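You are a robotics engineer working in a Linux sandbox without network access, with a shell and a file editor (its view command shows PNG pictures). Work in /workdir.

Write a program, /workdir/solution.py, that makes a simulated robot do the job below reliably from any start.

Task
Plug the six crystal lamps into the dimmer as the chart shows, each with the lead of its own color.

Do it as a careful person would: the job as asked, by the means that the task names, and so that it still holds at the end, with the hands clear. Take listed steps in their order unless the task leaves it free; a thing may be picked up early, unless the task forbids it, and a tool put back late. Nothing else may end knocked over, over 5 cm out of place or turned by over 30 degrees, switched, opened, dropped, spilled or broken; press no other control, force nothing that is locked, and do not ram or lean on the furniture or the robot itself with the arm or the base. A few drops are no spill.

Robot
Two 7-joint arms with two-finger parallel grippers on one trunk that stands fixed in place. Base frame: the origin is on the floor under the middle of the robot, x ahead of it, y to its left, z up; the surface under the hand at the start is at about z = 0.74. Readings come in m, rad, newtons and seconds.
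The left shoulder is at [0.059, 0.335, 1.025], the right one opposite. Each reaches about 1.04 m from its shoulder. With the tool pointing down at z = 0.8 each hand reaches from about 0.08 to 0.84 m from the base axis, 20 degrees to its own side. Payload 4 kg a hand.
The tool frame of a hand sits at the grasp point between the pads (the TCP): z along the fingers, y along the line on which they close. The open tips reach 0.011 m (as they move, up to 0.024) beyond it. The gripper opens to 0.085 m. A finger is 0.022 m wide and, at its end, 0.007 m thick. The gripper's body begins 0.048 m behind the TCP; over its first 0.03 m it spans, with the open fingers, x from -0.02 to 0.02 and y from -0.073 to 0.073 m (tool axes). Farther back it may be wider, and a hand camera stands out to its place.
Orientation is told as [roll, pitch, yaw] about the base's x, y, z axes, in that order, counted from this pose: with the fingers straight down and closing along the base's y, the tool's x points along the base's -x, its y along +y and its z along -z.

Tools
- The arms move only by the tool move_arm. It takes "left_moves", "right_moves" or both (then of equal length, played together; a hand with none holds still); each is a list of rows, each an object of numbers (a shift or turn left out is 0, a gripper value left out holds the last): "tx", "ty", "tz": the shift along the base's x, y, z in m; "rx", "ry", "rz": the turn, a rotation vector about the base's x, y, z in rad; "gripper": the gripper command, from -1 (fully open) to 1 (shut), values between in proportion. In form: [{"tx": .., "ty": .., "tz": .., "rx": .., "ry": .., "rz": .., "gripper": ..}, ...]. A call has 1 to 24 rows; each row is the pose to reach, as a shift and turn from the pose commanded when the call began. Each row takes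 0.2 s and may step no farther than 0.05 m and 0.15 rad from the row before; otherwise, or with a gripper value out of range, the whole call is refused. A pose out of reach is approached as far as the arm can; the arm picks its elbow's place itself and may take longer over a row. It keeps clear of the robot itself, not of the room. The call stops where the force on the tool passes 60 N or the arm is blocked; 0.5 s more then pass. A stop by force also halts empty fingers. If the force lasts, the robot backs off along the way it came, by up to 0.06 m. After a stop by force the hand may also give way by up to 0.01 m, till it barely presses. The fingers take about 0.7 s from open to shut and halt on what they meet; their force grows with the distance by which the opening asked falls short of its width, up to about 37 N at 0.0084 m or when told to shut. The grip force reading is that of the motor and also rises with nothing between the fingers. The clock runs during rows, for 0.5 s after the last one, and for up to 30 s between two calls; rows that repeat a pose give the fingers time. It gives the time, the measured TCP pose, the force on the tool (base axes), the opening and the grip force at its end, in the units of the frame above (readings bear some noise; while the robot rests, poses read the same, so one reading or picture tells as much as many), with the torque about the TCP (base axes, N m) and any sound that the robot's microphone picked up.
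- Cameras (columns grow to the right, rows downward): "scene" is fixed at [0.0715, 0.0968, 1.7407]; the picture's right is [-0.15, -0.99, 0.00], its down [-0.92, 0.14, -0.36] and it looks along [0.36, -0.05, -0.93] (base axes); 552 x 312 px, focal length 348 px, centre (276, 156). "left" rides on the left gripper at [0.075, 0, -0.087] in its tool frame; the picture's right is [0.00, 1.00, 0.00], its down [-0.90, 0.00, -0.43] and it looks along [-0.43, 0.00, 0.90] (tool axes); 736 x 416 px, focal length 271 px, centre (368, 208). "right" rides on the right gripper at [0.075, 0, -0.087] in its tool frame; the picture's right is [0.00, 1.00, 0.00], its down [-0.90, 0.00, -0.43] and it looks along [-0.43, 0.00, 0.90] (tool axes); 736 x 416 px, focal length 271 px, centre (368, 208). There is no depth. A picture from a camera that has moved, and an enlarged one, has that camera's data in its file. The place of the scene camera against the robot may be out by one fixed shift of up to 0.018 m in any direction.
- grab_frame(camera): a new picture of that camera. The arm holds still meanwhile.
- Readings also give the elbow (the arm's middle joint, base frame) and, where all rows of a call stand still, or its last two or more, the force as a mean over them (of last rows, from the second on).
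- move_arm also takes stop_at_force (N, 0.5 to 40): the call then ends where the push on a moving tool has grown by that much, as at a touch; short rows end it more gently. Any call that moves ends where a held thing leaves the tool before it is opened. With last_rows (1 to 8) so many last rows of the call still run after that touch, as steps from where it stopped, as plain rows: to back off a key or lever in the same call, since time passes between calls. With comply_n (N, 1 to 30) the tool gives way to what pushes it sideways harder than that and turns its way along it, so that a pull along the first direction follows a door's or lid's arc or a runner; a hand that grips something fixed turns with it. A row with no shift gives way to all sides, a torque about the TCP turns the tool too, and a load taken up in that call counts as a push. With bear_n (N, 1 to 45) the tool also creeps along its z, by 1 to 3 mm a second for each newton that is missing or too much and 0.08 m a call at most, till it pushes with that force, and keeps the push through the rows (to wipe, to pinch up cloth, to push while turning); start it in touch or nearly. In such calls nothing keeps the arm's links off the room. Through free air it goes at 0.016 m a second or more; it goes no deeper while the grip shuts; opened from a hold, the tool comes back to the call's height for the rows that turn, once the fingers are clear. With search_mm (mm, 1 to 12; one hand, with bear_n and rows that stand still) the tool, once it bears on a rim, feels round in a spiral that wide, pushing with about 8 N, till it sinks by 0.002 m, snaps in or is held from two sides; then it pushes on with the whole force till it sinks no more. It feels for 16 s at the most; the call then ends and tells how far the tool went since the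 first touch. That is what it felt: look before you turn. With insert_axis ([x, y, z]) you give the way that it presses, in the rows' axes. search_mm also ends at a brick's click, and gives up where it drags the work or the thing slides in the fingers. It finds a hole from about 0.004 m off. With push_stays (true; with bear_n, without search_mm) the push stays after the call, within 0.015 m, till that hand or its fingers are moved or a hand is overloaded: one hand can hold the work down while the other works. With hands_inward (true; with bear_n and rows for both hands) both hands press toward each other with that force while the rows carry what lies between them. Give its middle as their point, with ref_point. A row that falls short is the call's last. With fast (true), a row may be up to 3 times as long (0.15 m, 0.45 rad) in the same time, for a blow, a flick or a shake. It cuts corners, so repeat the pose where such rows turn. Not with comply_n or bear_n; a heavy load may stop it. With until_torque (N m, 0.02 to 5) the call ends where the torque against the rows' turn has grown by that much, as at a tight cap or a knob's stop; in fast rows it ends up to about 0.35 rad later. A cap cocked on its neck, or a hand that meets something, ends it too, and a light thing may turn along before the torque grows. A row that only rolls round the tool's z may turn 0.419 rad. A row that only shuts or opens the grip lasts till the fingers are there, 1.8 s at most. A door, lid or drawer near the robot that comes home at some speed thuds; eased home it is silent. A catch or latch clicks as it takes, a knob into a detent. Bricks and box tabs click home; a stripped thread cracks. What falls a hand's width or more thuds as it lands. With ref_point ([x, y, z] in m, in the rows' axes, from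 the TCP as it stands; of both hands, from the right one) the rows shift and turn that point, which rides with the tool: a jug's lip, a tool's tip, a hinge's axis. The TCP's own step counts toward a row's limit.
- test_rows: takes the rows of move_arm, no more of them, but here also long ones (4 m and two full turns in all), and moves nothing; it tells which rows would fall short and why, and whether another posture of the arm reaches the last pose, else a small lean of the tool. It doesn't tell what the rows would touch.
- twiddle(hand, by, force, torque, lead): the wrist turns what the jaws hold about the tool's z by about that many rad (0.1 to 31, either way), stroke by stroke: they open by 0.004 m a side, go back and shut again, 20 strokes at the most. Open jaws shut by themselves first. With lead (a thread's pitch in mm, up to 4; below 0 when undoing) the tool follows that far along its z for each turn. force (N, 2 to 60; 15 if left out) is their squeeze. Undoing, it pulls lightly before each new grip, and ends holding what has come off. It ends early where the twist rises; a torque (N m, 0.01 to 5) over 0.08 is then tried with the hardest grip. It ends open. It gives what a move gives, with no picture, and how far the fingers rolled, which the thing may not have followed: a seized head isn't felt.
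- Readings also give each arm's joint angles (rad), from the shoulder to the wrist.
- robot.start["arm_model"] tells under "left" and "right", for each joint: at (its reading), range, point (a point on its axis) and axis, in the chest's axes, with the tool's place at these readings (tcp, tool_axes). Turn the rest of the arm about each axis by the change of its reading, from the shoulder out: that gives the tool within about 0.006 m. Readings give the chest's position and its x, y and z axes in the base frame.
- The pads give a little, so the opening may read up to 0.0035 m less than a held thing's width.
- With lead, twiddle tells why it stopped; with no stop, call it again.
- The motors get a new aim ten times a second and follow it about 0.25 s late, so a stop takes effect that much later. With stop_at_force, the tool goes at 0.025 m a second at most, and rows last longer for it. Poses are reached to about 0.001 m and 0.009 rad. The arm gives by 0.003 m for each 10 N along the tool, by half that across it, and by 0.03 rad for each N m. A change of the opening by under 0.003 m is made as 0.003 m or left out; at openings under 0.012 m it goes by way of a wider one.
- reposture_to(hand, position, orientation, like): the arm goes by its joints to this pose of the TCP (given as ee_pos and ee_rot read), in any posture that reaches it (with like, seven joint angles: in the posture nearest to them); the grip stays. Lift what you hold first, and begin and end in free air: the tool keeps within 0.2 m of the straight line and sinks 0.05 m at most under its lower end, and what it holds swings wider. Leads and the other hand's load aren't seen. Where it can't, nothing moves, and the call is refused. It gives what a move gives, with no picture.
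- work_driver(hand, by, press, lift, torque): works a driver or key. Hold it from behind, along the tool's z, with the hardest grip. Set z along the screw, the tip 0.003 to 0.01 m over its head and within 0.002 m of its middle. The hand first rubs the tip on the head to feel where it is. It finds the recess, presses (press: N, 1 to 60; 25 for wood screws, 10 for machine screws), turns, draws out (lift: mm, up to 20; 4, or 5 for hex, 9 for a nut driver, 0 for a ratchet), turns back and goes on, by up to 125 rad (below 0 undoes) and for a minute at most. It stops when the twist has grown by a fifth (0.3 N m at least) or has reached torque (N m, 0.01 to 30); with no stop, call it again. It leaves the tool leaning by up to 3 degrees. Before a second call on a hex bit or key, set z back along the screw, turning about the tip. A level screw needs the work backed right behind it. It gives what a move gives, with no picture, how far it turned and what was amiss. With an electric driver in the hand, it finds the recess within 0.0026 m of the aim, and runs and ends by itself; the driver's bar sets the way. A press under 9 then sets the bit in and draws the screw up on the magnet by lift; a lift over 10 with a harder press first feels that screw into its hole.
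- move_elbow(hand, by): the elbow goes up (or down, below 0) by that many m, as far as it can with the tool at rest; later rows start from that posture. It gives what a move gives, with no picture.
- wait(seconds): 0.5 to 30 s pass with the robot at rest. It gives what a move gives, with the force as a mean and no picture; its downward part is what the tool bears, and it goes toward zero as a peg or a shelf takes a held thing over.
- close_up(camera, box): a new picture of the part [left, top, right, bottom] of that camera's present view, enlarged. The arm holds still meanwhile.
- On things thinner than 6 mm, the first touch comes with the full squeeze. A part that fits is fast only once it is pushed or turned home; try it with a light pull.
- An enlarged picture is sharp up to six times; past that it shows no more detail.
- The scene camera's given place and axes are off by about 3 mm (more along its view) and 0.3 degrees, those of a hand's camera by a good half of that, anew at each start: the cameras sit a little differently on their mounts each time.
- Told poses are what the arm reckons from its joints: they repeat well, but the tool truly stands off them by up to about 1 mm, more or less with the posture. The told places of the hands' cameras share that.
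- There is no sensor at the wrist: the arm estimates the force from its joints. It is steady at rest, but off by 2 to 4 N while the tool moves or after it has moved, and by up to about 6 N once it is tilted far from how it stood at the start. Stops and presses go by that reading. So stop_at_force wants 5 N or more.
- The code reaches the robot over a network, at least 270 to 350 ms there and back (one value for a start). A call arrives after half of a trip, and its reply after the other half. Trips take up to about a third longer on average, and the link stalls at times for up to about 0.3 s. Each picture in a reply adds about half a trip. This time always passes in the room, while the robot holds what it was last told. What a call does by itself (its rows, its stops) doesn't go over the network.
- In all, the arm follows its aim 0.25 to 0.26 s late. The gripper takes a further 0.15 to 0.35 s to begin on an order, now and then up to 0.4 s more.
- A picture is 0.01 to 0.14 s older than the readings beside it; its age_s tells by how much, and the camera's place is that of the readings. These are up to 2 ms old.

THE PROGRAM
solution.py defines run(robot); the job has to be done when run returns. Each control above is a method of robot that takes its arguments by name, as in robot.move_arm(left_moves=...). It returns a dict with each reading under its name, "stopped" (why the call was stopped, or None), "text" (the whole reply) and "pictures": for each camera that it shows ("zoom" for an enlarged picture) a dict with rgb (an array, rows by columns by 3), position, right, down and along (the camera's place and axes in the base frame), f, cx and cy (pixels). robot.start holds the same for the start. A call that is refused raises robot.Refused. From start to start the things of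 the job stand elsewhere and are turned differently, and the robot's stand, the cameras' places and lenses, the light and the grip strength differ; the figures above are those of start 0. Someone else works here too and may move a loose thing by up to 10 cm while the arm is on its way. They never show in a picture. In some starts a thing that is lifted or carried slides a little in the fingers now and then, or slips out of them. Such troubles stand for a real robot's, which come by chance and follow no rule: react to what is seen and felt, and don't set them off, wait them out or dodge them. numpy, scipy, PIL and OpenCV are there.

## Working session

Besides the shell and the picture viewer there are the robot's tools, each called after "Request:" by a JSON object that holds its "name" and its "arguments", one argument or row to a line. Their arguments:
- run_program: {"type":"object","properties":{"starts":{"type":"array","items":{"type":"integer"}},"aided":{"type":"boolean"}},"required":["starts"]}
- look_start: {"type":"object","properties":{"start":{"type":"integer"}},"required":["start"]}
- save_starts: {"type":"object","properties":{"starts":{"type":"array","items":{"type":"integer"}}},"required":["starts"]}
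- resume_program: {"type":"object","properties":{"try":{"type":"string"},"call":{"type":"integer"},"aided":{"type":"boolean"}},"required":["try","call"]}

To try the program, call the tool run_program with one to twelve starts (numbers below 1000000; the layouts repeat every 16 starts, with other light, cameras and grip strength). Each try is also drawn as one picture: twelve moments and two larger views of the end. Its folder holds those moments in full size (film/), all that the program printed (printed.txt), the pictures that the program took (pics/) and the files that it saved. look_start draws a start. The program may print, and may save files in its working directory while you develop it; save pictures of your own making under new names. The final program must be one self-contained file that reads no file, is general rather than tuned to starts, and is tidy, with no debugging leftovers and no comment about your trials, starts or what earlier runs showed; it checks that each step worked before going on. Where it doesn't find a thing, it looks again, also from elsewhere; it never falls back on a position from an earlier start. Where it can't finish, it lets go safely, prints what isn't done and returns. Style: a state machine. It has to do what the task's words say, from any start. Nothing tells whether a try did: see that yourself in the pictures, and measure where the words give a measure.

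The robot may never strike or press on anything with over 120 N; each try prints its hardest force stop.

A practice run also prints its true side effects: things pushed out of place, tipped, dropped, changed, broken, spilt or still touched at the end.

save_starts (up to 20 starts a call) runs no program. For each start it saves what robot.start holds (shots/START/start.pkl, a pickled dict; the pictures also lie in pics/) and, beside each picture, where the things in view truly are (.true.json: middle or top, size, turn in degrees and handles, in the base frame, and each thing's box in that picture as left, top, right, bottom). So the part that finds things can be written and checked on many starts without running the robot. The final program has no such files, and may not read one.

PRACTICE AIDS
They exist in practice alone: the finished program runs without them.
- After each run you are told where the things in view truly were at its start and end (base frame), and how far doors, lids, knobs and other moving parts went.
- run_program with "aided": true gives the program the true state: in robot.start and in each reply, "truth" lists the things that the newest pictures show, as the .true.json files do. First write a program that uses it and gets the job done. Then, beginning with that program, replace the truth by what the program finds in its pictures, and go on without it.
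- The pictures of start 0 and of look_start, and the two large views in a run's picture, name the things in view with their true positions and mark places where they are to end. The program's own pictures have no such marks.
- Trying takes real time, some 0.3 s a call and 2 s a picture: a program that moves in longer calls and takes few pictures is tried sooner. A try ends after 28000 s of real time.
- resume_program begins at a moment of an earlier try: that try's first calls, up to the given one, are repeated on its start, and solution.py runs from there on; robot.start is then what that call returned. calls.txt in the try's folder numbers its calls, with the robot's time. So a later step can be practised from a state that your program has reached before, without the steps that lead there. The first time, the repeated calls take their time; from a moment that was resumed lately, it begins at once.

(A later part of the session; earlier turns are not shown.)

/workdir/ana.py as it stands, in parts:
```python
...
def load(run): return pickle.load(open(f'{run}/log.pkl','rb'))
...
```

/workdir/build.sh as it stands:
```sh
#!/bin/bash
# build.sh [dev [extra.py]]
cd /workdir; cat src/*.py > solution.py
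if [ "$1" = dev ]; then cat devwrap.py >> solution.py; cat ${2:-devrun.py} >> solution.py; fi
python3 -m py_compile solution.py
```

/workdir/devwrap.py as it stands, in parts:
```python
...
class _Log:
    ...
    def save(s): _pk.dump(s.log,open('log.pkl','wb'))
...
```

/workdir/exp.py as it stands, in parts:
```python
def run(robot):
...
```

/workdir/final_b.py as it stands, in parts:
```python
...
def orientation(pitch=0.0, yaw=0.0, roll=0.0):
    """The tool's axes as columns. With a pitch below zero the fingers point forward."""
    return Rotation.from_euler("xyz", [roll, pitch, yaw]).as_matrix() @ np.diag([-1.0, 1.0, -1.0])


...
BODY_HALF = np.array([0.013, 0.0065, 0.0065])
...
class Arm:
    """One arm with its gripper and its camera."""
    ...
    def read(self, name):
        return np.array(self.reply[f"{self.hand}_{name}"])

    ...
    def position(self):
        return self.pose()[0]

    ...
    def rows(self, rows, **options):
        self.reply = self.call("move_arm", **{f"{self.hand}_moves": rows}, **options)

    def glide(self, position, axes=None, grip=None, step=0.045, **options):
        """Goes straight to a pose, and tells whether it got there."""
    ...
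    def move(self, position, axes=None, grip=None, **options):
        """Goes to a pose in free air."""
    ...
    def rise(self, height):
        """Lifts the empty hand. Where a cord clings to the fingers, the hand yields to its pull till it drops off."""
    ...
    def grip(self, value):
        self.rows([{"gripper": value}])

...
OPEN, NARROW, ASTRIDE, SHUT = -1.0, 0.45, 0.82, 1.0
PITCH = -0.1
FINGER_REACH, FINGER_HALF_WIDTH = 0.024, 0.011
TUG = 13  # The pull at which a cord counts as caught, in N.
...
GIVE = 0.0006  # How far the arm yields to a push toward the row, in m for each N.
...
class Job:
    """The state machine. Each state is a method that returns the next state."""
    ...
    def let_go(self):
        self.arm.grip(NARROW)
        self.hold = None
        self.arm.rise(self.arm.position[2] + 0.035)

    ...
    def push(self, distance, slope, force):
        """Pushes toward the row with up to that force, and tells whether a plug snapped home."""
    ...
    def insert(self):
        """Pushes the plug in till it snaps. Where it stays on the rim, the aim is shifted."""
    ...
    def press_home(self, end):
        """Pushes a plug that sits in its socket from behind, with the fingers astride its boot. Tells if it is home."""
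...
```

```bash
cd /workdir; ls runs/041_start1027
```

```text
calls.txt
film
film.png
pics
printed.txt
solution.py
```

```bash
cd /workdir && python3 - <<'E'
import pickle,base64
t=pickle.load(open('runs/042_start1027/trace.pkl','rb'))[-1]
blob=base64.b64encode(pickle.dumps({k:t[k] for k in('F','mid','sockets','mounts','done')})).decode()
print({k:v.round(4) for k,v in t['sockets'].items()})
L=pickle.load(open('runs/042_start1027/log.pkl','rb'))
for n,kw,q,tag in L[::-1]:
    if n=='grab_frame':
        print(q['truth'][:3] if isinstance(q['truth'],list) else q['truth']); break
open('exp.py','w').write(f'''def run(robot):
    import base64; st=_pk.loads(base64.b64decode("{blob}"))
    print(robot.start['text'])
    robot=_Log(robot); job=Job(robot)
    job.face_x,job.middle_y,job.sockets,job.done=st['F'],st['mid'],st['sockets'],st['done']
    for h,a in job.arms.items(): a.errors=st['mounts'][h]; a.posture_is_sound=True
    arm=job.arm=job.arms['right']
    def show(tag):
        r=robot.grab_frame(camera='right')
        print(tag,arm.position.round(4),arm.read('ft_force'),arm.gap,arm.reply.get('heard'),arm.reply.get('stopped'))
        for t in r['truth']:
            if 'green' in str(t.get('name')): print('   ',t)
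    try:
        show('start')
        arm.glide(arm.position - 0.003 * X); show('back')
        arm.grip(NARROW); show('narrow')
        arm.rise(arm.position[2] + 0.035); show('risen')
        print(job.press_home(('white','port'))); show('white pressed')
        print(job.press_home(('green','port'))); show('green pressed')
    except Exception: print(_tb.format_exc())
    finally: robot.save()
''')
E
./build.sh dev exp.py
```

```text
{('purple', 'lamp'): array([0.4962, 0.4056, 0.77  ]), ('purple', 'port'): array([0.4967, 0.123 , 0.77  ]), ('yellow', 'lamp'): array([0.4964, 0.3055, 0.77  ]), ('yellow', 'port'): array([0.497 , 0.0239, 0.77  ]), ('green', 'lamp'): array([0.4966, 0.2055, 0.77  ]), ('green', 'port'): array([ 0.497 , -0.0092,  0.77  ]), ('pink', 'lamp'): array([ 0.4973, -0.1249,  0.77  ]), ('pink', 'port'): array([0.4968, 0.09  , 0.77  ]), ('blue', 'lamp'): array([ 0.4975, -0.2251,  0.77  ]), ('blue', 'port'): array([0.4969, 0.0569, 0.77  ]), ('white', 'lamp'): array([ 0.4977, -0.3254,  0.77  ]), ('white', 'port'): array([ 0.4971, -0.0422,  0.77  ])}
[{'name': 'yellow lead', 'centre': [0.398, 0.164, 0.758], 'corners': [[0.422, 0.286, 0.762], [0.424, 0.039, 0.766], [0.463, 0.024, 0.77], [0.463, 0.305, 0.769]], 'top_z': 0.77}, {'name': 'yellow plug', 'centre': [0.483, 0.305, 0.77], 'size': [0.013, 0.013, 0.046], 'yaw': -90.0, 'tilt': 91, 'foot_top_z': [0.763, 0.777]}, {'name': 'yellow plug', 'centre': [0.484, 0.024, 0.77], 'size': [0.013, 0.013, 0.046], 'yaw': -91.0, 'tilt': 90, 'foot_top_z': [0.763, 0.777]}]
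```

Request:
{"name": "resume_program", "arguments": {
  "try": "041_start1027",
  "call": 396,
  "aided": true
}}

```text
start 1027: the program ran to its end; ended at 915 s after 23 calls; force stops 0; side effects: none; picture: runs/043_start1027/film.png
truly, at the start (base frame, m): yellow lead middle [0.292, 0.396, 0.743]; yellow plug middle [0.41, 0.4, 0.746], turned -105.0 degrees; yellow plug middle [0.393, 0.334, 0.746], turned -105.0 degrees; purple lead middle [0.262, 0.262, 0.743]; purple plug middle [0.378, 0.284, 0.746], turned -96.0 degrees; purple plug middle [0.371, 0.216, 0.746], turned -96.0 degrees; pink lead middle [0.333, 0.175, 0.743]; pink plug middle [0.451, 0.179, 0.746], turned -105.0 degrees; pink plug middle [0.433, 0.113, 0.746], turned -105.0 degrees; green lead middle [0.288, -0.042, 0.743]; green plug middle [0.4, -0.078, 0.746], turned -91.0 degrees; green plug middle [0.401, -0.01, 0.746], turned -91.0 degrees; white lead middle [0.301, -0.119, 0.743]; white plug middle [0.401, -0.168, 0.746], turned -103.0 degrees; white plug middle [0.422, -0.112, 0.746], turned -91.0 degrees; blue lead middle [0.313, -0.225, 0.743]
truly, at the end (base frame, m): yellow lead middle [0.398, 0.164, 0.757]; yellow plug middle [0.484, 0.305, 0.77], turned -90.0 degrees; yellow plug middle [0.484, 0.024, 0.77], turned -90.0 degrees; purple lead middle [0.399, 0.262, 0.754]; purple plug middle [0.483, 0.405, 0.77], turned -90.0 degrees; purple plug middle [0.484, 0.123, 0.77], turned -90.0 degrees; pink lead middle [0.384, -0.014, 0.753]; pink plug middle [0.484, 0.09, 0.77], turned -90.0 degrees; pink plug middle [0.484, -0.125, 0.77], turned -90.0 degrees; green lead middle [0.384, 0.097, 0.751]; green plug middle [0.483, -0.009, 0.769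], turned -89.0 degrees; green plug middle [0.484, 0.205, 0.77], turned -90.0 degrees; white lead middle [0.4, -0.183, 0.753]; white plug middle [0.484, -0.325, 0.77], turned -91.0 degrees; white plug middle [0.484, -0.042, 0.77], turned -90.0 degrees; blue lead middle [0.4, -0.086, 0.754]
]], 'top_z': 0.769}
    {'name': 'green plug', 'centre': [0.482, -0.009, 0.769], 'size': [0.013, 0.013, 0.046], 'yaw': -91.0, 'tilt': 93, 'foot_top_z': [0.762, 0.777]}
    {'name': 'green plug', 'centre': [0.484, 0.205, 0.77], 'size': [0.013, 0.013, 0.046], 'yaw': -90.0, 'tilt': 91, 'foot_top_z': [0.763, 0.777]}
narrow [ 0.4552 -0.0084  0.7918] [-1.2  0.  -1.7] 0.0236 None None
    {'name': 'green lead', 'centre': [0.383, 0.097, 0.751], 'corners': [[0.34, 0.131, 0.742], [0.335, 0.06, 0.742], [0.462, -0.009, 0.768], [0.463, 0.205, 0.769]], 'top_z': 0.769}
    {'name': 'green plug', 'centre': [0.482, -0.009, 0.769], 'size': [0.013, 0.013, 0.046], 'yaw': -91.0, 'tilt': 92, 'foot_top_z': [0.762, 0.777]}
    {'name': 'green plug', 'centre': [0.484, 0.205, 0.77], 'size': [0.013, 0.013, 0.046], 'yaw': -90.0, 'tilt': 91, 'foot_top_z': [0.763, 0.777]}
risen [ 0.4548 -0.0081  0.8274] [-1.8 -2.3 -2.1] 0.0236 None None
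    {'name': 'green lead', 'centre': [0.383, 0.097, 0.751], 'corners': [[0.34, 0.131, 0.742], [0.335, 0.06, 0.742], [0.462, -0.009, 0.768], [0.463, 0.205, 0.769]], 'top_z': 0.769}
    {'name': 'green plug', 'centre': [0.482, -0.009, 0.769], 'size': [0.013, 0.013, 0.046], 'yaw': -91.0, 'tilt': 92, 'foot_top_z': [0.762, 0.777]}
    {'name': 'green plug', 'centre': [0.484, 0.205, 0.77], 'size': [0.013, 0.013, 0.046], 'yaw': -90.0, 'tilt': 91, 'foot_top_z': [0.763, 0.777]}
True
white pressed [ 0.4565 -0.0421  0.8276] [-1.6 -0.5 -1.9] 0.0232 None None
    {'name': 'green lead', 'centre': [0.383, 0.097, 0.751], 'corners': [[0.34, 0.131, 0.742], [0.335, 0.06, 0.742], [0.462, -0.009, 0.768], [0.463, 0.205, 0.769]], 'top_z': 0.769}
    {'name': 'green plug', 'centre': [0.482, -0.009, 0.769], 'size': [0.013, 0.013, 0.046], 'yaw': -91.0, 'tilt': 92, 'foot_top_z': [0.762, 0.777]}
    {'name': 'green plug', 'centre': [0.484, 0.205, 0.77], 'size': [0.013, 0.013, 0.046], 'yaw': -90.0, 'tilt': 91, 'foot_top_z': [0.763, 0.777]}
True
green pressed [ 0.4557 -0.0096  0.8285] [-1.3 -1.6 -2.1] 0.0236 None None
    {'name': 'green lead', 'centre': [0.384, 0.097, 0.751], 'corners': [[0.34, 0.131, 0.742], [0.334, 0.063, 0.742], [0.463, -0.01, 0.767], [0.463, 0.205, 0.769]], 'top_z': 0.77}
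    {'name': 'green plug', 'centre': [0.483, -0.009, 0.769], 'size': [0.013, 0.013, 0.046], 'yaw': -89.0, 'tilt': 94, 'foot_top_z': [0.761, 0.777]}
    {'name': 'green plug', 'centre': [0.484, 0.205, 0.77], 'size': [0.013, 0.013, 0.046], 'yaw': -90.0, 'tilt': 91, 'foot_top_z': [0.763, 0.777]}
```

```bash
cd /workdir && head -c 2500 runs/043_start1027/printed.txt; python3 - <<'E'
import pickle
L=pickle.load(open('/workdir/runs/043_start1027/log.pkl','rb'))
for i,(n,kw,q,tag) in enumerate(L):
    r=kw.get('right_moves')
    print(i,n,len(r) if r else '',{k:round(v,4) for k,v in r[-1].items()} if r else '',kw.get('stop_at_force'),q['right_ee_pos'],q['right_ft_force'],q['right_finger_gap'],q.get('heard'),q.get('stopped'))
E
ls runs/043_start1027/pics
```

```text
time: 879.2
left_ee_pos: [0.4164, 0.2983, 1.0397]
left_ee_rot: [-0.002, 0.201, -0.002]
left_ft_force: [-1.0, 1.0, 0.4]
left_moment: [0.08, -0.3, -0.14]
left_finger_gap: 0.0232
left_finger_force: 0.0
left_joint angles: [0.859, 0.436, 1.168, 1.592, 2.803, -1.574, 0.347]
left_elbow: [0.1871, 0.1968, 1.404]
right_ee_pos: [0.4567, -0.0082, 0.7916]
right_ee_rot: [-0.013, -0.086, 0.005]
right_ft_force: [-4.1, -1.6, -0.3]
right_moment: [0.26, -0.5, -0.04]
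right_finger_gap: 0.0076
right_finger_force: 0.1
right_joint angles: [0.269, 0.902, -0.768, 1.653, 0.871, 0.906, 1.74]
right_elbow: [0.3769, -0.2499, 1.2891]
right joints allow a turn about the tool's z of: [6.283, -1.571]
chest position: [0.0001, 0.0, 1.0248]
chest axes: [[1.0, 0.0, 0.0], [0.0, 1.0, 0.0], [0.0, 0.0, 1.0]]
stopped in row 11 (right hand): the force on the tool changed by as much as was asked; the commanded pose now lies on the row's line, as far along as the tool got
start [ 0.4572 -0.0083  0.7909] [-4.1 -1.6 -0.3] 0.0076 None stopped in row 11 (right hand): the force on the tool changed by as much as was asked; the commanded pose now lies on the row's line, as far along as the tool got
    {'name': 'green lead', 'centre': [0.383, 0.097, 0.751], 'corners': [[0.34, 0.131, 0.742], [0.335, 0.06, 0.742], [0.462, -0.009, 0.768], [0.463, 0.205, 0.769]], 'top_z': 0.769}
    {'name': 'green plug', 'centre': [0.482, -0.009, 0.769], 'size': [0.013, 0.013, 0.046], 'yaw': -91.0, 'tilt': 93, 'foot_top_z': [0.761, 0.777]}
    {'name': 'green plug', 'centre': [0.484, 0.205, 0.77], 'size': [0.013, 0.013, 0.046], 'yaw': -90.0, 'tilt': 91, 'foot_top_z': [0.763, 0.777]}
back [ 0.4555 -0.0083  0.7921] [-1.3  0.1 -1.7] 0.0076 None None
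    {'name': 'green lead', 'centre': [0.383, 0.097, 0.751], 'corners': [[0.34, 0.131, 0.742], [0.335, 0.06, 0.742], [0.462, -0.009, 0.768], [0.463, 0.205, 0.769]], 'top_z': 0.769}
    {'name': 'green plug', 'centre': [0.482, -0.009, 0.769], 'size': [0.013, 0.013, 0.046], 'yaw': -91.0, 'tilt': 93, 'foot_top_z': [0.762, 0.777]}
    {'name': 'green plug', 'centre': [0.484, 0.205, 0.77], 'size': [0.013, 0.013, 0.046], 'yaw': -90.0, 'tilt': 91, 'foot_top_z': [0.763, 0.777]}
narrow [ 0.4552 -0.0084  0.7918] [-1.2  0.  -1.7] 0.0236 None None
    {'name': 'green lead', 'centre': [0.383, 0.097, 0.751], 'corners': [[0.34, 0.131, 0.742], [0.335, 0.06, 0.742], [0.462, -0.009, 0.768], [0.463, 0.205, 0.769]], 'top_z': 0.769}
    {'name': 'green plug', 'centre': [0.482, -0.009, 0.769], 'size': [0.013,449_right.json
449_right.png
451_right.json
451_right.png
453_right.json
453_right.png
455_right.json
455_right.png
464_right.json
464_right.png
472_right.json
472_right.pngTraceback (most recent call last):
  File "<stdin>", line 5, in <module>
KeyError: 'right_ee_pos'
```

```bash
cd /workdir && python3 - <<'E'
import pickle
L=pickle.load(open('/workdir/runs/043_start1027/log.pkl','rb'))
for i,(n,kw,q,tag) in enumerate(L):
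    r=kw.get('right_moves')
    if n=='grab_frame': continue
    print(i,n,len(r) if r else '',{k:round(v,4) for k,v in r[-1].items() if abs(v)>2e-4} if r else '',kw.get('stop_at_force'),q['right_ee_pos'],q['right_ee_rot'],q['right_ft_force'],q['right_finger_gap'],q.get('heard'),str(q.get('stopped'))[:18])
E
python3 - <<'E'
from PIL import Image
import glob
fs=[f'/workdir/runs/043_start1027/pics/{n}_right.png' for n in (449,455,464,472)]
W=Image.new('RGB',(1472,832))
for i,f in enumerate(fs): W.paste(Image.open(f),((i%2)*736,(i//2)*416))
W.save('/workdir/v/a.png')
E
```

```text
1 move_arm 1 {'tx': -0.003} None [0.455, -0.0082, 0.7928] [-0.004, -0.096, 0.005] [-1.3, 0.1, -1.7] 0.0076 None None
3 move_arm 1 {'gripper': 0.45} None [0.4547, -0.0083, 0.7925] [-0.004, -0.096, 0.005] [-1.2, 0.0, -1.7] 0.0236 None None
5 move_arm 1 {'tz': 0.035} 8 [0.4542, -0.008, 0.828] [-0.004, -0.096, 0.005] [-1.8, -2.3, -2.1] 0.0236 None None
7 move_arm 1 {'tx': -0.0031, 'ty': -0.0341, 'tz': -0.0005, 'rx': 0.0043, 'ry': -0.0042, 'rz': -0.0053, 'gripper': 0.45} 13 [0.4515, -0.0426, 0.827] [-0.003, -0.102, 0.0] [-2.6, 0.5, 0.6] 0.0236 None None
8 move_arm 4 {'tx': -0.0003, 'ty': 0.0005, 'tz': -0.0345, 'rx': 0.0031, 'ry': 0.0018, 'rz': -0.0005} 10 [0.4507, -0.0415, 0.792] [0.006, -0.099, -0.002] [-1.3, 0.2, 0.6] 0.0236 None None
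9 move_arm 1 {'gripper': 0.82} None [0.4507, -0.0419, 0.792] [0.006, -0.099, -0.002] [-1.8, -0.2, 0.8] 0.0072 None None
10 move_arm 12 {'tx': 0.024, 'tz': 0.0014} 20 [0.4582, -0.0421, 0.7919] [0.0, -0.084, 0.0] [-5.1, -0.4, 0.3] 0.0076 None stopped in row 11 
11 move_arm 1 {'tx': -0.003} None [0.4564, -0.0423, 0.7924] [0.0, -0.105, 0.0] [-0.9, 0.4, -0.9] 0.0072 None None
12 move_arm 1 {'gripper': 0.45} None [0.456, -0.0423, 0.7924] [0.0, -0.103, -0.009] [-1.9, 0.6, -0.3] 0.0232 None None
13 move_arm 1 {'tz': 0.035} 8 [0.456, -0.042, 0.8282] [0.0, -0.105, -0.011] [-1.6, -0.5, -1.9] 0.0232 None None
15 move_arm 1 {'tx': -0.0049, 'ty': 0.0329, 'tz': -0.0007, 'rx': 0.0002, 'ry': 0.0048, 'rz': 0.0102, 'gripper': 0.45} 13 [0.4505, -0.0086, 0.8267] [-0.001, -0.094, 0.0] [-2.1, -2.1, 1.4] 0.0232 None None
16 move_arm 4 {'tx': 0.0006, 'ty': -0.0005, 'tz': -0.0342, 'rx': 0.0013, 'ry': -0.0062, 'rz': -0.0006} 10 [0.4512, -0.0096, 0.7929] [0.007, -0.103, 0.007] [-1.2, 0.0, 0.6] 0.0232 None None
17 move_arm 1 {'gripper': 0.82} None [0.4513, -0.0097, 0.7933] [0.009, -0.103, 0.007] [-1.2, -0.2, 0.5] 0.0084 None None
18 move_arm 11 {'tx': 0.022, 'tz': 0.0013} 20 [0.4575, -0.009, 0.794] [0.002, -0.09, 0.008] [-5.8, -0.1, 1.1] 0.0012 None stopped in row 11 
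19 move_arm 1 {'tx': -0.003} None [0.4556, -0.0097, 0.7934] [0.004, -0.099, 0.009] [-2.3, -0.1, 0.7] 0.0076 None None
20 move_arm 1 {'gripper': 0.45} None [0.4556, -0.0095, 0.7937] [0.004, -0.1, 0.0] [-2.3, 0.2, 0.8] 0.0236 None None
21 move_arm 1 {'tz': 0.035} 8 [0.4551, -0.0095, 0.8291] [0.005, -0.1, 0.0] [-1.3, -1.6, -2.1] 0.0236 None None
```

View /workdir/v/a.png

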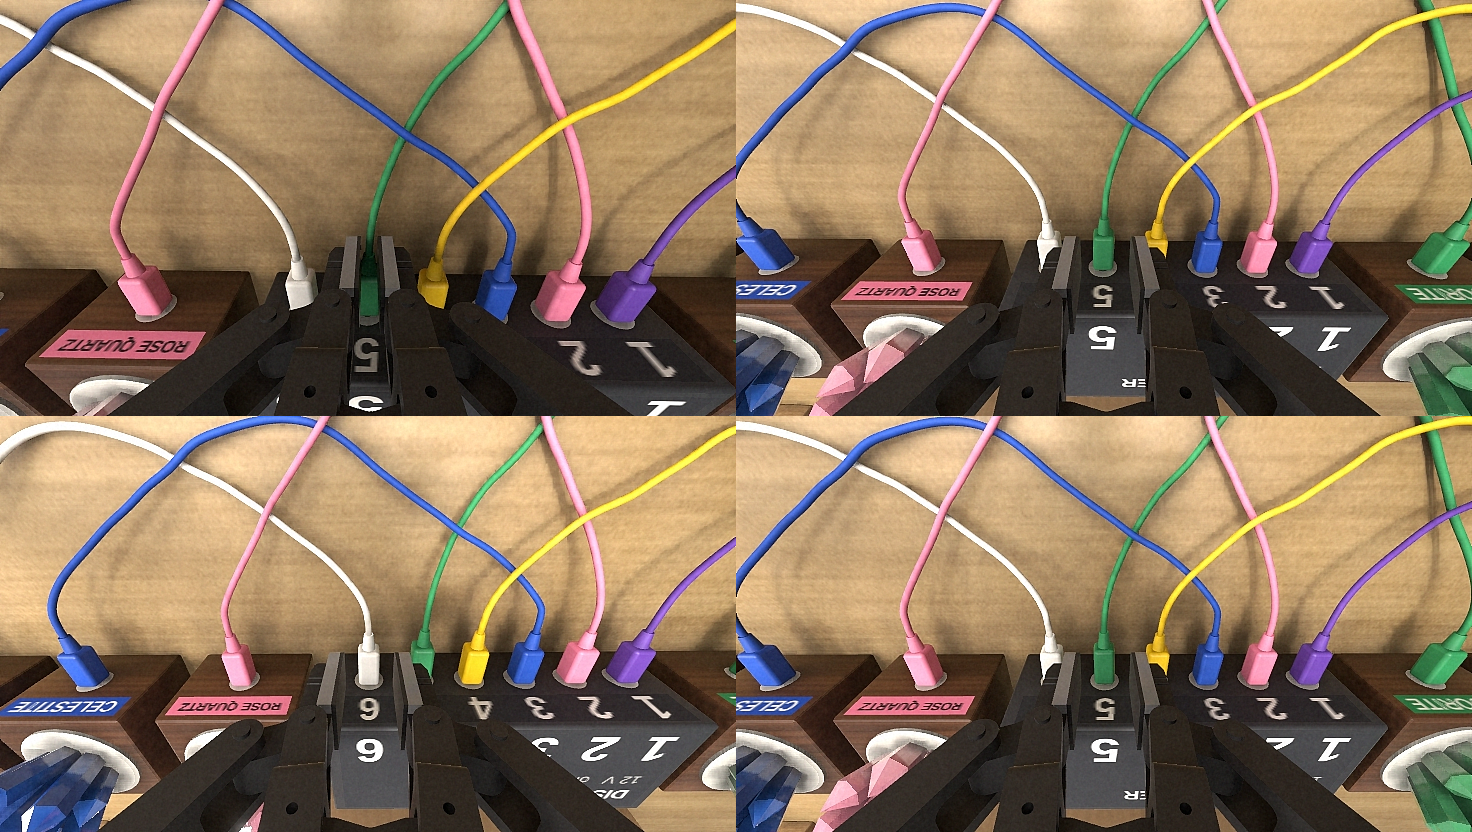

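```bash
cd /workdir; ls runs/041_start1027/pics | grep png | tr '\n' ' '; python3 - <<'E'
L=[l.split() for l in open('/workdir/runs/041_start1027/calls.txt')]
prev=0;s=''
for l in L:
    try: n,t,name=int(l[0]),float(l[1]),l[3]
    except: continue
    if n>=60 and n<=325:
        s+=(f'\n[{n}]G ' if name=='grab_frame' else f'{t-prev:.1f} ' if name=='move_arm' else name+' ')
    prev=t
print(s)
E
```

```text
000_left.png 000_right.png 000_scene.png 010_right.png 013_right.png 016_right.png 018_right.png 021_right.png 023_right.png 025_right.png 030_left.png 033_left.png 035_left.png 038_left.png 040_left.png 042_left.png 049_right.png 050_zoom.png 052_zoom.png 055_left.png 057_right.png 062_left.png 085_left.png 086_right.png 091_right.png 108_left.png 112_right.png 117_right.png 134_left.png 137_right.png 143_right.png 163_left.png 166_right.png 171_right.png 187_left.png 191_right.png 195_right.png 212_left.png 215_right.png 221_right.png 238_left.png 242_right.png 246_left.png 257_left.png 258_right.png 262_left.png 281_left.png 282_right.png 286_left.png 304_left.png 305_right.png 307_left.png 326_left.png 327_right.png 331_left.png 348_left.png 349_right.png 353_left.png 373_left.png 375_left.png 377_left.png 381_right.png 383_right.png 385_right.png 1.1 3.0 1.0 1.9 2.2 6.1 1.7 
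[67]G 
[68]G 5.6 1.7 1.2 
[72]G 3.5 1.7 1.4 2.8 2.3 3.3 2.8 1.6 1.1 1.0 3.1 1.8 2.3 
[86]G 6.4 2.3 
[89]G 4.4 1.1 2.1 
[93]G 3.7 1.6 1.6 2.8 2.3 7.2 2.8 2.3 1.2 1.1 3.5 1.8 2.3 
[107]G 6.3 1.5 
[110]G 4.9 1.6 1.3 1.2 
[115]G 3.6 1.7 1.5 2.2 2.2 12.6 2.8 1.6 1.1 1.2 3.0 2.9 1.0 2.4 2.3 2.2 
[132]G 6.4 2.8 
[135]G 4.7 1.9 1.3 
[139]G 3.4 1.7 1.4 2.1 2.2 2.8 2.8 1.6 1.1 1.0 3.1 1.0 1.9 2.3 
[154]G 6.3 1.4 
[157]G 5.1 2.4 1.2 
[161]G 5.4 1.7 1.4 2.0 2.3 2.3 2.8 1.5 1.1 1.0 3.1 1.0 2.5 2.2 
[176]G 6.4 2.3 
[179]G 3.6 3.6 2.0 1.3 
[184]G 3.8 1.6 1.6 2.1 2.3 10.4 2.8 1.7 1.0 1.1 2.9 3.4 1.4 2.3 1.4 
[200]G 6.3 1.9 
[203]G 3.7 1.6 1.4 
[207]G 4.1 1.7 1.4 1.1 3.0 1.4 2.3 7.1 2.5 
[217]G 
[218]G 3.7 1.7 1.3 
[222]G 3.6 1.6 1.5 2.0 2.2 2.3 2.9 1.5 1.1 1.0 3.0 3.4 1.4 2.5 6.1 2.8 
[239]G 
[240]G 2.6 1.8 1.4 
[244]G 3.7 1.6 1.5 2.0 2.2 5.1 2.8 1.6 1.0 1.2 2.8 3.2 1.5 2.2 6.1 1.8 
[261]G 
[262]G 3.2 
[264]G 3.7 1.7 1.4 2.0 2.3 13.4 2.8 1.6 1.1 1.1 2.8 3.4 1.5 2.2 6.3 2.3 
[281]G 
[282]G 3.5 1.9 1.3 
[286]G 3.5 1.6 1.5 2.2 2.2 2.4 2.9 1.6 1.2 1.0 3.3 1.5 2.2 6.1 1.4 
[302]G 
[303]G 2.3 1.7 1.2 
[307]G 3.7 1.6 1.5 2.0 2.2 6.2 2.8 2.4 1.0 1.1 2.8 3.3 2.2 2.2 6.2 1.6 2.1 
[325]G 
```

```bash
cd /workdir && python3 - <<'E'
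s=open('exp.py').read()
head=s[:s.index("    def show(tag):")].replace("    print(robot.start['text'])\n","")
open('exp_head.py','w').write(head+'''    def show(tag,pic=True):
        s=f"{tag} {arm.position.round(4)} {arm.read('ft_force')} {arm.gap} {arm.reply.get('heard')} {str(arm.reply.get('stopped'))[:17]}"
        if pic:
            r=robot.grab_frame(camera='right')
            for t in r['truth']:
                if t.get('name')=='green plug' and abs(t['centre'][1])<0.05: s+=f" | {t['centre']} {t['yaw']} {t['tilt']} {t['foot_top_z']}"
        print(s)
''')
open('exp.py','w').write(open('exp_head.py').read()+'''    try:
        show('start')
        for f in (26,32,40,40):
            job.push(0.004+GIVE*f,0.06,f); show(f'push {f}')
        arm.glide(arm.position - 0.003 * X); show('back')
        arm.grip(NARROW); show('narrow')
        arm.glide(arm.position + 0.017 * X, step=0.005, stop_at_force=10); show('fwd',0)
        arm.grip(SHUT); show('shut')
        for i in range(9):
            arm.rows([{'tx':-0.002*(i+1)/ (i+1)}]); show('pull',i%2)
    except Exception: print(_tb.format_exc())
    finally: robot.save()
''')
E
./build.sh dev exp.py
```

```text
(no output)
```

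Request:
{"name": "resume_program", "arguments": {
  "try": "041_start1027",
  "call": 396,
  "aided": true
}}

```text
start 1027: the program ran to its end; ended at 917 s after 31 calls; force stops 0; side effects: green lead a is still touched; picture: runs/044_start1027/film.png
truly, at the start (base frame, m): yellow lead middle [0.292, 0.396, 0.743]; yellow plug middle [0.41, 0.4, 0.746], turned -105.0 degrees; yellow plug middle [0.393, 0.334, 0.746], turned -105.0 degrees; purple lead middle [0.262, 0.262, 0.743]; purple plug middle [0.378, 0.284, 0.746], turned -96.0 degrees; purple plug middle [0.371, 0.216, 0.746], turned -96.0 degrees; pink lead middle [0.333, 0.175, 0.743]; pink plug middle [0.451, 0.179, 0.746], turned -105.0 degrees; pink plug middle [0.433, 0.113, 0.746], turned -105.0 degrees; green lead middle [0.288, -0.042, 0.743]; green plug middle [0.4, -0.078, 0.746], turned -91.0 degrees; green plug middle [0.401, -0.01, 0.746], turned -91.0 degrees; white lead middle [0.301, -0.119, 0.743]; white plug middle [0.401, -0.168, 0.746], turned -103.0 degrees; white plug middle [0.422, -0.112, 0.746], turned -91.0 degrees; blue lead middle [0.313, -0.225, 0.743]
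truly, at the end (base frame, m): yellow lead middle [0.398, 0.164, 0.758]; yellow plug middle [0.484, 0.305, 0.77], turned -90.0 degrees; yellow plug middle [0.484, 0.024, 0.77], turned -90.0 degrees; purple lead middle [0.399, 0.263, 0.754]; purple plug middle [0.483, 0.405, 0.77], turned -90.0 degrees; purple plug middle [0.484, 0.123, 0.77], turned -90.0 degrees; pink lead middle [0.384, -0.014, 0.753]; pink plug middle [0.484, 0.09, 0.77], turned -90.0 degrees; pink plug middle [0.484, -0.125, 0.77], turned -90.0 degrees; green lead middle [0.376, 0.099, 0.751]; green plug middle [0.466, -0.009, 0.77], turned -89.0 degrees; green plug middle [0.484, 0.205, 0.77], turned -90.0 degrees; white lead middle [0.399, -0.184, 0.754]; white plug middle [0.484, -0.325, 0.77], turned -91.0 degrees; white plug middle [0.484, -0.043, 0.77], turned -89.0 degrees; blue lead middle [0.399, -0.085, 0.755]
start [ 0.4572 -0.0083  0.7909] [-4.1 -1.6 -0.3] 0.0076 None stopped in row 11 | [0.482, -0.009, 0.769] -91.0 93 [0.761, 0.777]
push 26 [ 0.4589 -0.0084  0.7914] [-3.9 -1.7  0.8] 0.0076 None stopped in row 10 | [0.483, -0.009, 0.769] -91.0 93 [0.761, 0.777]
push 32 [ 0.4597 -0.0089  0.7923] [-4.7 -1.9  2.1] 0.0076 None stopped in row 12 | [0.484, -0.009, 0.769] -90.0 92 [0.762, 0.777]
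push 40 [ 0.4603 -0.0086  0.7927] [-10.7  -2.8   2.5] 0.008 None None | [0.484, -0.009, 0.77] -90.0 91 [0.763, 0.777]
push 40 [ 0.4608 -0.0084  0.7935] [-17.3  -2.2   2.6] 0.008 None None | [0.484, -0.009, 0.77] -90.0 90 [0.763, 0.777]
back [ 0.4606 -0.0085  0.7934] [-12.7  -2.6   2.2] 0.008 None None | [0.484, -0.009, 0.77] -90.0 90 [0.763, 0.777]
narrow [ 0.4604 -0.0087  0.7934] [-1.9 -0.5 -0.3] 0.0236 None None | [0.484, -0.009, 0.77] -90.0 90 [0.763, 0.777]
fwd [ 0.4844 -0.0079  0.7948] [-3.2 -1.1 -0.7] 0.0236 None None
shut [ 0.4845 -0.0095  0.7948] [-3.6 -2.4 -0.6] 0.0132 None None | [0.484, -0.01, 0.77] -89.0 90 [0.763, 0.777]
pull [ 0.4844 -0.0095  0.7947] [-0.6 -1.7 -1. ] 0.0128 None None
pull [ 0.4843 -0.0095  0.7947] [ 2.6 -1.1 -1.1] 0.0128 None None | [0.484, -0.01, 0.77] -89.0 90 [0.763, 0.777]
pull [ 0.4841 -0.0095  0.7946] [ 5.8 -0.5 -0.9] 0.0128 None None
pull [ 0.4841 -0.0095  0.7946] [ 7.7 -0.1 -0.9] 0.0128 None None | [0.484, -0.01, 0.77] -89.0 91 [0.763, 0.777]
pull [ 0.4826 -0.0096  0.7945] [10.   0.5 -1.6] 0.0128 None None
pull [ 0.4805 -0.0093  0.7946] [11.1  0.6 -0.8] 0.0128 None None | [0.48, -0.01, 0.77] -89.0 91 [0.763, 0.777]
pull [ 0.4711 -0.0086  0.795 ] [-0.6 -0.6 -0.7] 0.0128 pop None
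pull [ 0.4684 -0.0088  0.7944] [ 0.  -0.1 -0.3] 0.0128 None None | [0.468, -0.009, 0.77] -89.0 90 [0.763, 0.776]
pull [ 0.4668 -0.0087  0.7951] [-0.3 -0.4 -1. ] 0.0128 None None
```

```bash
cd /workdir; python3 - <<'E'
import pickle,glob,sys,numpy as np
sys.path.insert(0,'.')
import final_b as S
res=[]
for d in sorted(glob.glob('runs/033_*')+glob.glob('runs/039_*')+glob.glob('runs/040_*')+glob.glob('runs/042_*')):
    try: T=pickle.load(open(d+'/trace.pkl','rb')); L=pickle.load(open(d+'/log.pkl','rb'))
    except Exception as e: print(d,e); continue
    t=T[-1]; out=[]
    st=pickle.load(open(glob.glob('shots/*/start.pkl')[0],'rb'))
    class R: start=st
    for n,kw,q,tag in L:
        if tag=='firm' and kw.get('stop_at_force') in (20,32,40):
            h='left' if 'left_moves' in kw else 'right'
            a=S.Arm(R,h,[]); a.errors=t['mounts'][h]; a.reply=q
            p=a.position
            s=min(t['sockets'].values(),key=lambda s:abs(s[1]-p[1]))
            home=s[0]-0.037-0.024*S.orientation(-0.1)[0,2]
            out.append(f"{(p[0]-home)*1000:+.1f}"+('' if kw['stop_at_force']==20 else f"@{kw['stop_at_force']}")+('' if q['stopped'] else '!'))
    print(d[5:],' '.join(out))
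E
cat > exp.py <<E
$(cat exp_head.py | sed "s/t.get('name')=='green plug' and abs(t\['centre'\]\[1\])<0.05/t.get('name').endswith('plug') and abs(t['centre'][1]-arm.position[1])<0.012/")
    try:
        arm.glide(arm.position - 0.003 * X); job.let_go()
        axes=orientation(PITCH)
        for end in (('white','port'),('pink','lamp'),('white','lamp')):
            tips = job.sockets[end] - (2 * BODY_HALF[0] + FINGER_HALF_WIDTH) * X - 0.002 * Z
            home = tips - FINGER_REACH * axes[:, 2]
            arm.move(home + [-0.006, 0.0, 0.035], axes, NARROW, stop_at_force=TUG)
            arm.glide(home - 0.006 * X, axes, step=0.01, stop_at_force=10)
            arm.grip(ASTRIDE); show(str(end))
            for force in (32, 40, 40):
                job.push(home[0] - arm.position[0] + GIVE * force + 0.004, 0.06, force); show(f'{force} {(arm.position[0]-home[0])*1000:.1f}')
            arm.glide(arm.position - 0.003 * X); job.let_go(); show('after')
    except Exception: print(_tb.format_exc())
    finally: robot.save()
E
./build.sh dev exp.py
```

```text
033_start140 +0.7 +0.5 +0.5 +0.7 +0.4 +0.5 +0.1 +0.4 +0.7 +0.4 +0.7 +0.6
033_start141 +0.3 +0.6 +0.5 +0.5 +0.2 +0.2 +0.6 +0.6 +0.8 +0.4 +0.5 +0.8
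033_start142 -0.6 +0.5 +0.3 +0.4 +0.6 +0.4 -0.1 +0.4 +0.3 +0.4 +0.1 +0.0
033_start143 -0.2 +0.1 +0.3 +0.6 +0.5 +1.4 -0.1 -0.0 +0.1 +0.3 +0.4 +0.5
033_start145 +0.2 +0.6 +0.3 +0.3 +0.3 +0.6 +0.4 +0.2 +0.3 +0.3 +0.2 +0.1
033_start146 +0.2 +0.6 +0.4 +0.3 +0.5 +0.6 +0.4 +0.5 +0.5 +0.7 +0.6 +1.0
033_start147 +1.1 +0.8 +0.6 +0.8 +0.9 +1.0 +1.2 -0.4 +0.1 +0.5 +0.3 +0.9
033_start148 +0.0 -0.4 +0.1 +0.1 -0.0 -0.7 +1.4 +1.2 +1.4 +1.0 +0.6 +0.4
033_start150 +0.0 +0.1 +0.5 +0.2 +0.6 +0.6 +0.7 +0.9 +0.8 +0.4 -0.6 -0.0
033_start151 +0.2 +0.5 +0.1 +0.1 -0.5 -0.3 +0.6 +0.6 +0.6 +0.6 +0.6 +0.2
039_start163 +0.3 +0.2 +0.3 +0.3 +0.6 +0.3 +0.8 +0.9 +0.2 +0.4 -2.7 -1.3@32 -0.4@40 -0.3
039_start164 -0.5 -0.2 +0.3 +0.6 +0.7 +1.1 -0.7 -0.2 -0.6 +0.2 +0.4 +1.0
039_start165 -0.7 +0.5 +0.5 +0.1 +0.7 +0.3 -0.0 +0.1 -0.3 +0.1 -0.1 +0.6
039_start166 -0.2 +0.0 +0.4 +0.1 -0.1 -0.4 -0.0 -0.0 +0.4 +0.2 +0.2 -0.5
039_start167 +0.6 +0.2 +0.5 +0.5 +0.7 +0.3 +0.6 +0.8 +0.6 +0.4 +0.4 +0.6
039_start171 +0.0 +0.6 +0.3 +0.0 +0.5 +0.8 -0.6 -0.4 -0.1 +0.0 +0.1 +1.0
039_start181 -0.0 -0.2 +0.1 +0.7 -0.1 +0.7 +0.5 +0.3 +0.4 +0.3 +0.5 +0.3
039_start192 +0.9 +1.0 +1.1 -0.0 -0.3 +0.1 +0.3 +0.2 +0.5 -0.2 -0.0 +0.2
040_start165 +0.4 +0.9 +1.0 +0.9 +1.0 +0.8 +0.1 +0.3 +0.5 +0.3 +0.4 -0.0
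040_start167 -0.0 -0.3 -0.5 +0.3 +0.3 +0.1 +0.2 +0.7 +0.7 +0.4 +0.6 +0.5
040_start173 -0.4 +0.3 +0.3 +0.2 +0.6 +0.8 +0.7 +0.6 +0.5 +0.6 +0.5 +0.9
040_start181 -0.1 +0.3 +0.3 +0.5 +0.8 +1.4 -0.3 +0.3 +0.4 +0.3 +0.4 +0.6
040_start183 +0.2 -0.0 +0.1 -0.3 -0.3 -0.3 +0.4 +0.2 +0.7 +0.4 -0.1 -0.1
040_start197 -0.1 +0.0 -0.1 +0.3 -0.1 -0.4 -0.1 -0.0 +0.1 -0.3 +0.4 +0.3
042_start1027 +1.1 +1.0 +1.2 +1.0 +1.4 +1.1 +1.0 +1.2 +1.0 +0.8 +0.4 +0.2
```

Request:
{"name": "resume_program", "arguments": {
  "try": "041_start1027",
  "call": 396,
  "aided": true
}}

```text
start 1027: the program ran to its end; ended at 969 s after 47 calls; force stops 0; side effects: none; picture: runs/045_start1027/film.png
truly, at the start (base frame, m): yellow lead middle [0.292, 0.396, 0.743]; yellow plug middle [0.41, 0.4, 0.746], turned -105.0 degrees; yellow plug middle [0.393, 0.334, 0.746], turned -105.0 degrees; purple lead middle [0.262, 0.262, 0.743]; purple plug middle [0.378, 0.284, 0.746], turned -96.0 degrees; purple plug middle [0.371, 0.216, 0.746], turned -96.0 degrees; pink lead middle [0.333, 0.175, 0.743]; pink plug middle [0.451, 0.179, 0.746], turned -105.0 degrees; pink plug middle [0.433, 0.113, 0.746], turned -105.0 degrees; green lead middle [0.288, -0.042, 0.743]; green plug middle [0.4, -0.078, 0.746], turned -91.0 degrees; green plug middle [0.401, -0.01, 0.746], turned -91.0 degrees; white lead middle [0.301, -0.119, 0.743]; white plug middle [0.401, -0.168, 0.746], turned -103.0 degrees; white plug middle [0.422, -0.112, 0.746], turned -91.0 degrees; blue lead middle [0.313, -0.225, 0.743]
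truly, at the end (base frame, m): yellow lead middle [0.398, 0.164, 0.757]; yellow plug middle [0.484, 0.305, 0.77], turned -90.0 degrees; yellow plug middle [0.484, 0.024, 0.77], turned -90.0 degrees; purple lead middle [0.399, 0.262, 0.754]; purple plug middle [0.483, 0.405, 0.77], turned -90.0 degrees; purple plug middle [0.484, 0.123, 0.77], turned -90.0 degrees; pink lead middle [0.384, -0.014, 0.753]; pink plug middle [0.484, 0.09, 0.77], turned -90.0 degrees; pink plug middle [0.484, -0.125, 0.77], turned -90.0 degrees; green lead middle [0.383, 0.097, 0.751]; green plug middle [0.482, -0.009, 0.769], turned -91.0 degrees; green plug middle [0.484, 0.205, 0.77], turned -90.0 degrees; white lead middle [0.4, -0.184, 0.753]; white plug middle [0.484, -0.325, 0.77], turned -90.0 degrees; white plug middle [0.484, -0.042, 0.77], turned -90.0 degrees; blue lead middle [0.399, -0.085, 0.754]
('white', 'port') [ 0.4518 -0.0423  0.7914] [-2.7 -0.1  1.4] 0.0072 None None | [0.484, -0.042, 0.77] -90.0 90 [0.763, 0.777]
32 1.6 [ 0.4593 -0.0421  0.7929] [-5.7 -1.4  0.7] 0.0072 None stopped in row 15 | [0.484, -0.042, 0.77] -90.0 91 [0.763, 0.777]
40 2.0 [ 0.4597 -0.0421  0.7931] [-8.7 -0.4  0.2] 0.0072 None None | [0.484, -0.042, 0.77] -90.0 90 [0.763, 0.776]
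40 2.3 [ 0.46   -0.042   0.7932] [-11.5  -1.2  -0.4] 0.0072 None None | [0.484, -0.042, 0.77] -90.0 90 [0.763, 0.777]
after [ 0.4636 -0.042   0.8313] [-1.9 -1.3 -0.7] 0.0232 None None | [0.484, -0.042, 0.77] -90.0 90 [0.763, 0.777]
('pink', 'lamp') [ 0.4521 -0.1248  0.7917] [-1.3 -1.4  1.4] 0.0084 None None | [0.484, -0.125, 0.77] -90.0 90 [0.763, 0.777]
32 1.7 [ 0.4596 -0.1253  0.792 ] [-5.3 -2.3  0. ] 0.0084 None stopped in row 14 | [0.484, -0.125, 0.77] -90.0 90 [0.763, 0.777]
40 2.6 [ 0.4605 -0.1251  0.7916] [-5.7 -1.4 -0.4] 0.0084 None stopped in row 14 | [0.484, -0.125, 0.77] -90.0 90 [0.763, 0.777]
40 3.8 [ 0.4617 -0.1249  0.7919] [-6.2 -1.6  0.2] 0.0084 None stopped in row 13 | [0.484, -0.125, 0.77] -90.0 90 [0.763, 0.777]
after [ 0.4597 -0.1249  0.8269] [-1.2 -1.3 -0.2] 0.0232 None None | [0.484, -0.125, 0.77] -90.0 90 [0.763, 0.777]
('white', 'lamp') [ 0.4517 -0.3248  0.792 ] [-1.9  1.   0.3] 0.0068 None None | [0.484, -0.325, 0.77] -91.0 91 [0.763, 0.777]
32 1.0 [ 0.4593 -0.3251  0.7927] [-5.7  0.3  2.2] 0.0068 None stopped in row 14 | [0.484, -0.325, 0.77] -90.0 91 [0.763, 0.777]
40 2.0 [ 0.4603 -0.3251  0.7925] [-5.4  0.2  2.1] 0.0072 None stopped in row 14 | [0.484, -0.325, 0.769] -90.0 92 [0.762, 0.777]
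40 3.4 [ 0.4617 -0.325   0.7936] [-5.6  0.2  2.4] 0.0072 None stopped in row 13 | [0.484, -0.325, 0.77] -90.0 91 [0.763, 0.777]
after [ 0.4591 -0.3251  0.8282] [-2.7 -1.  -3.7] 0.0236 None None | [0.484, -0.325, 0.77] -90.0 91 [0.763, 0.777]
```

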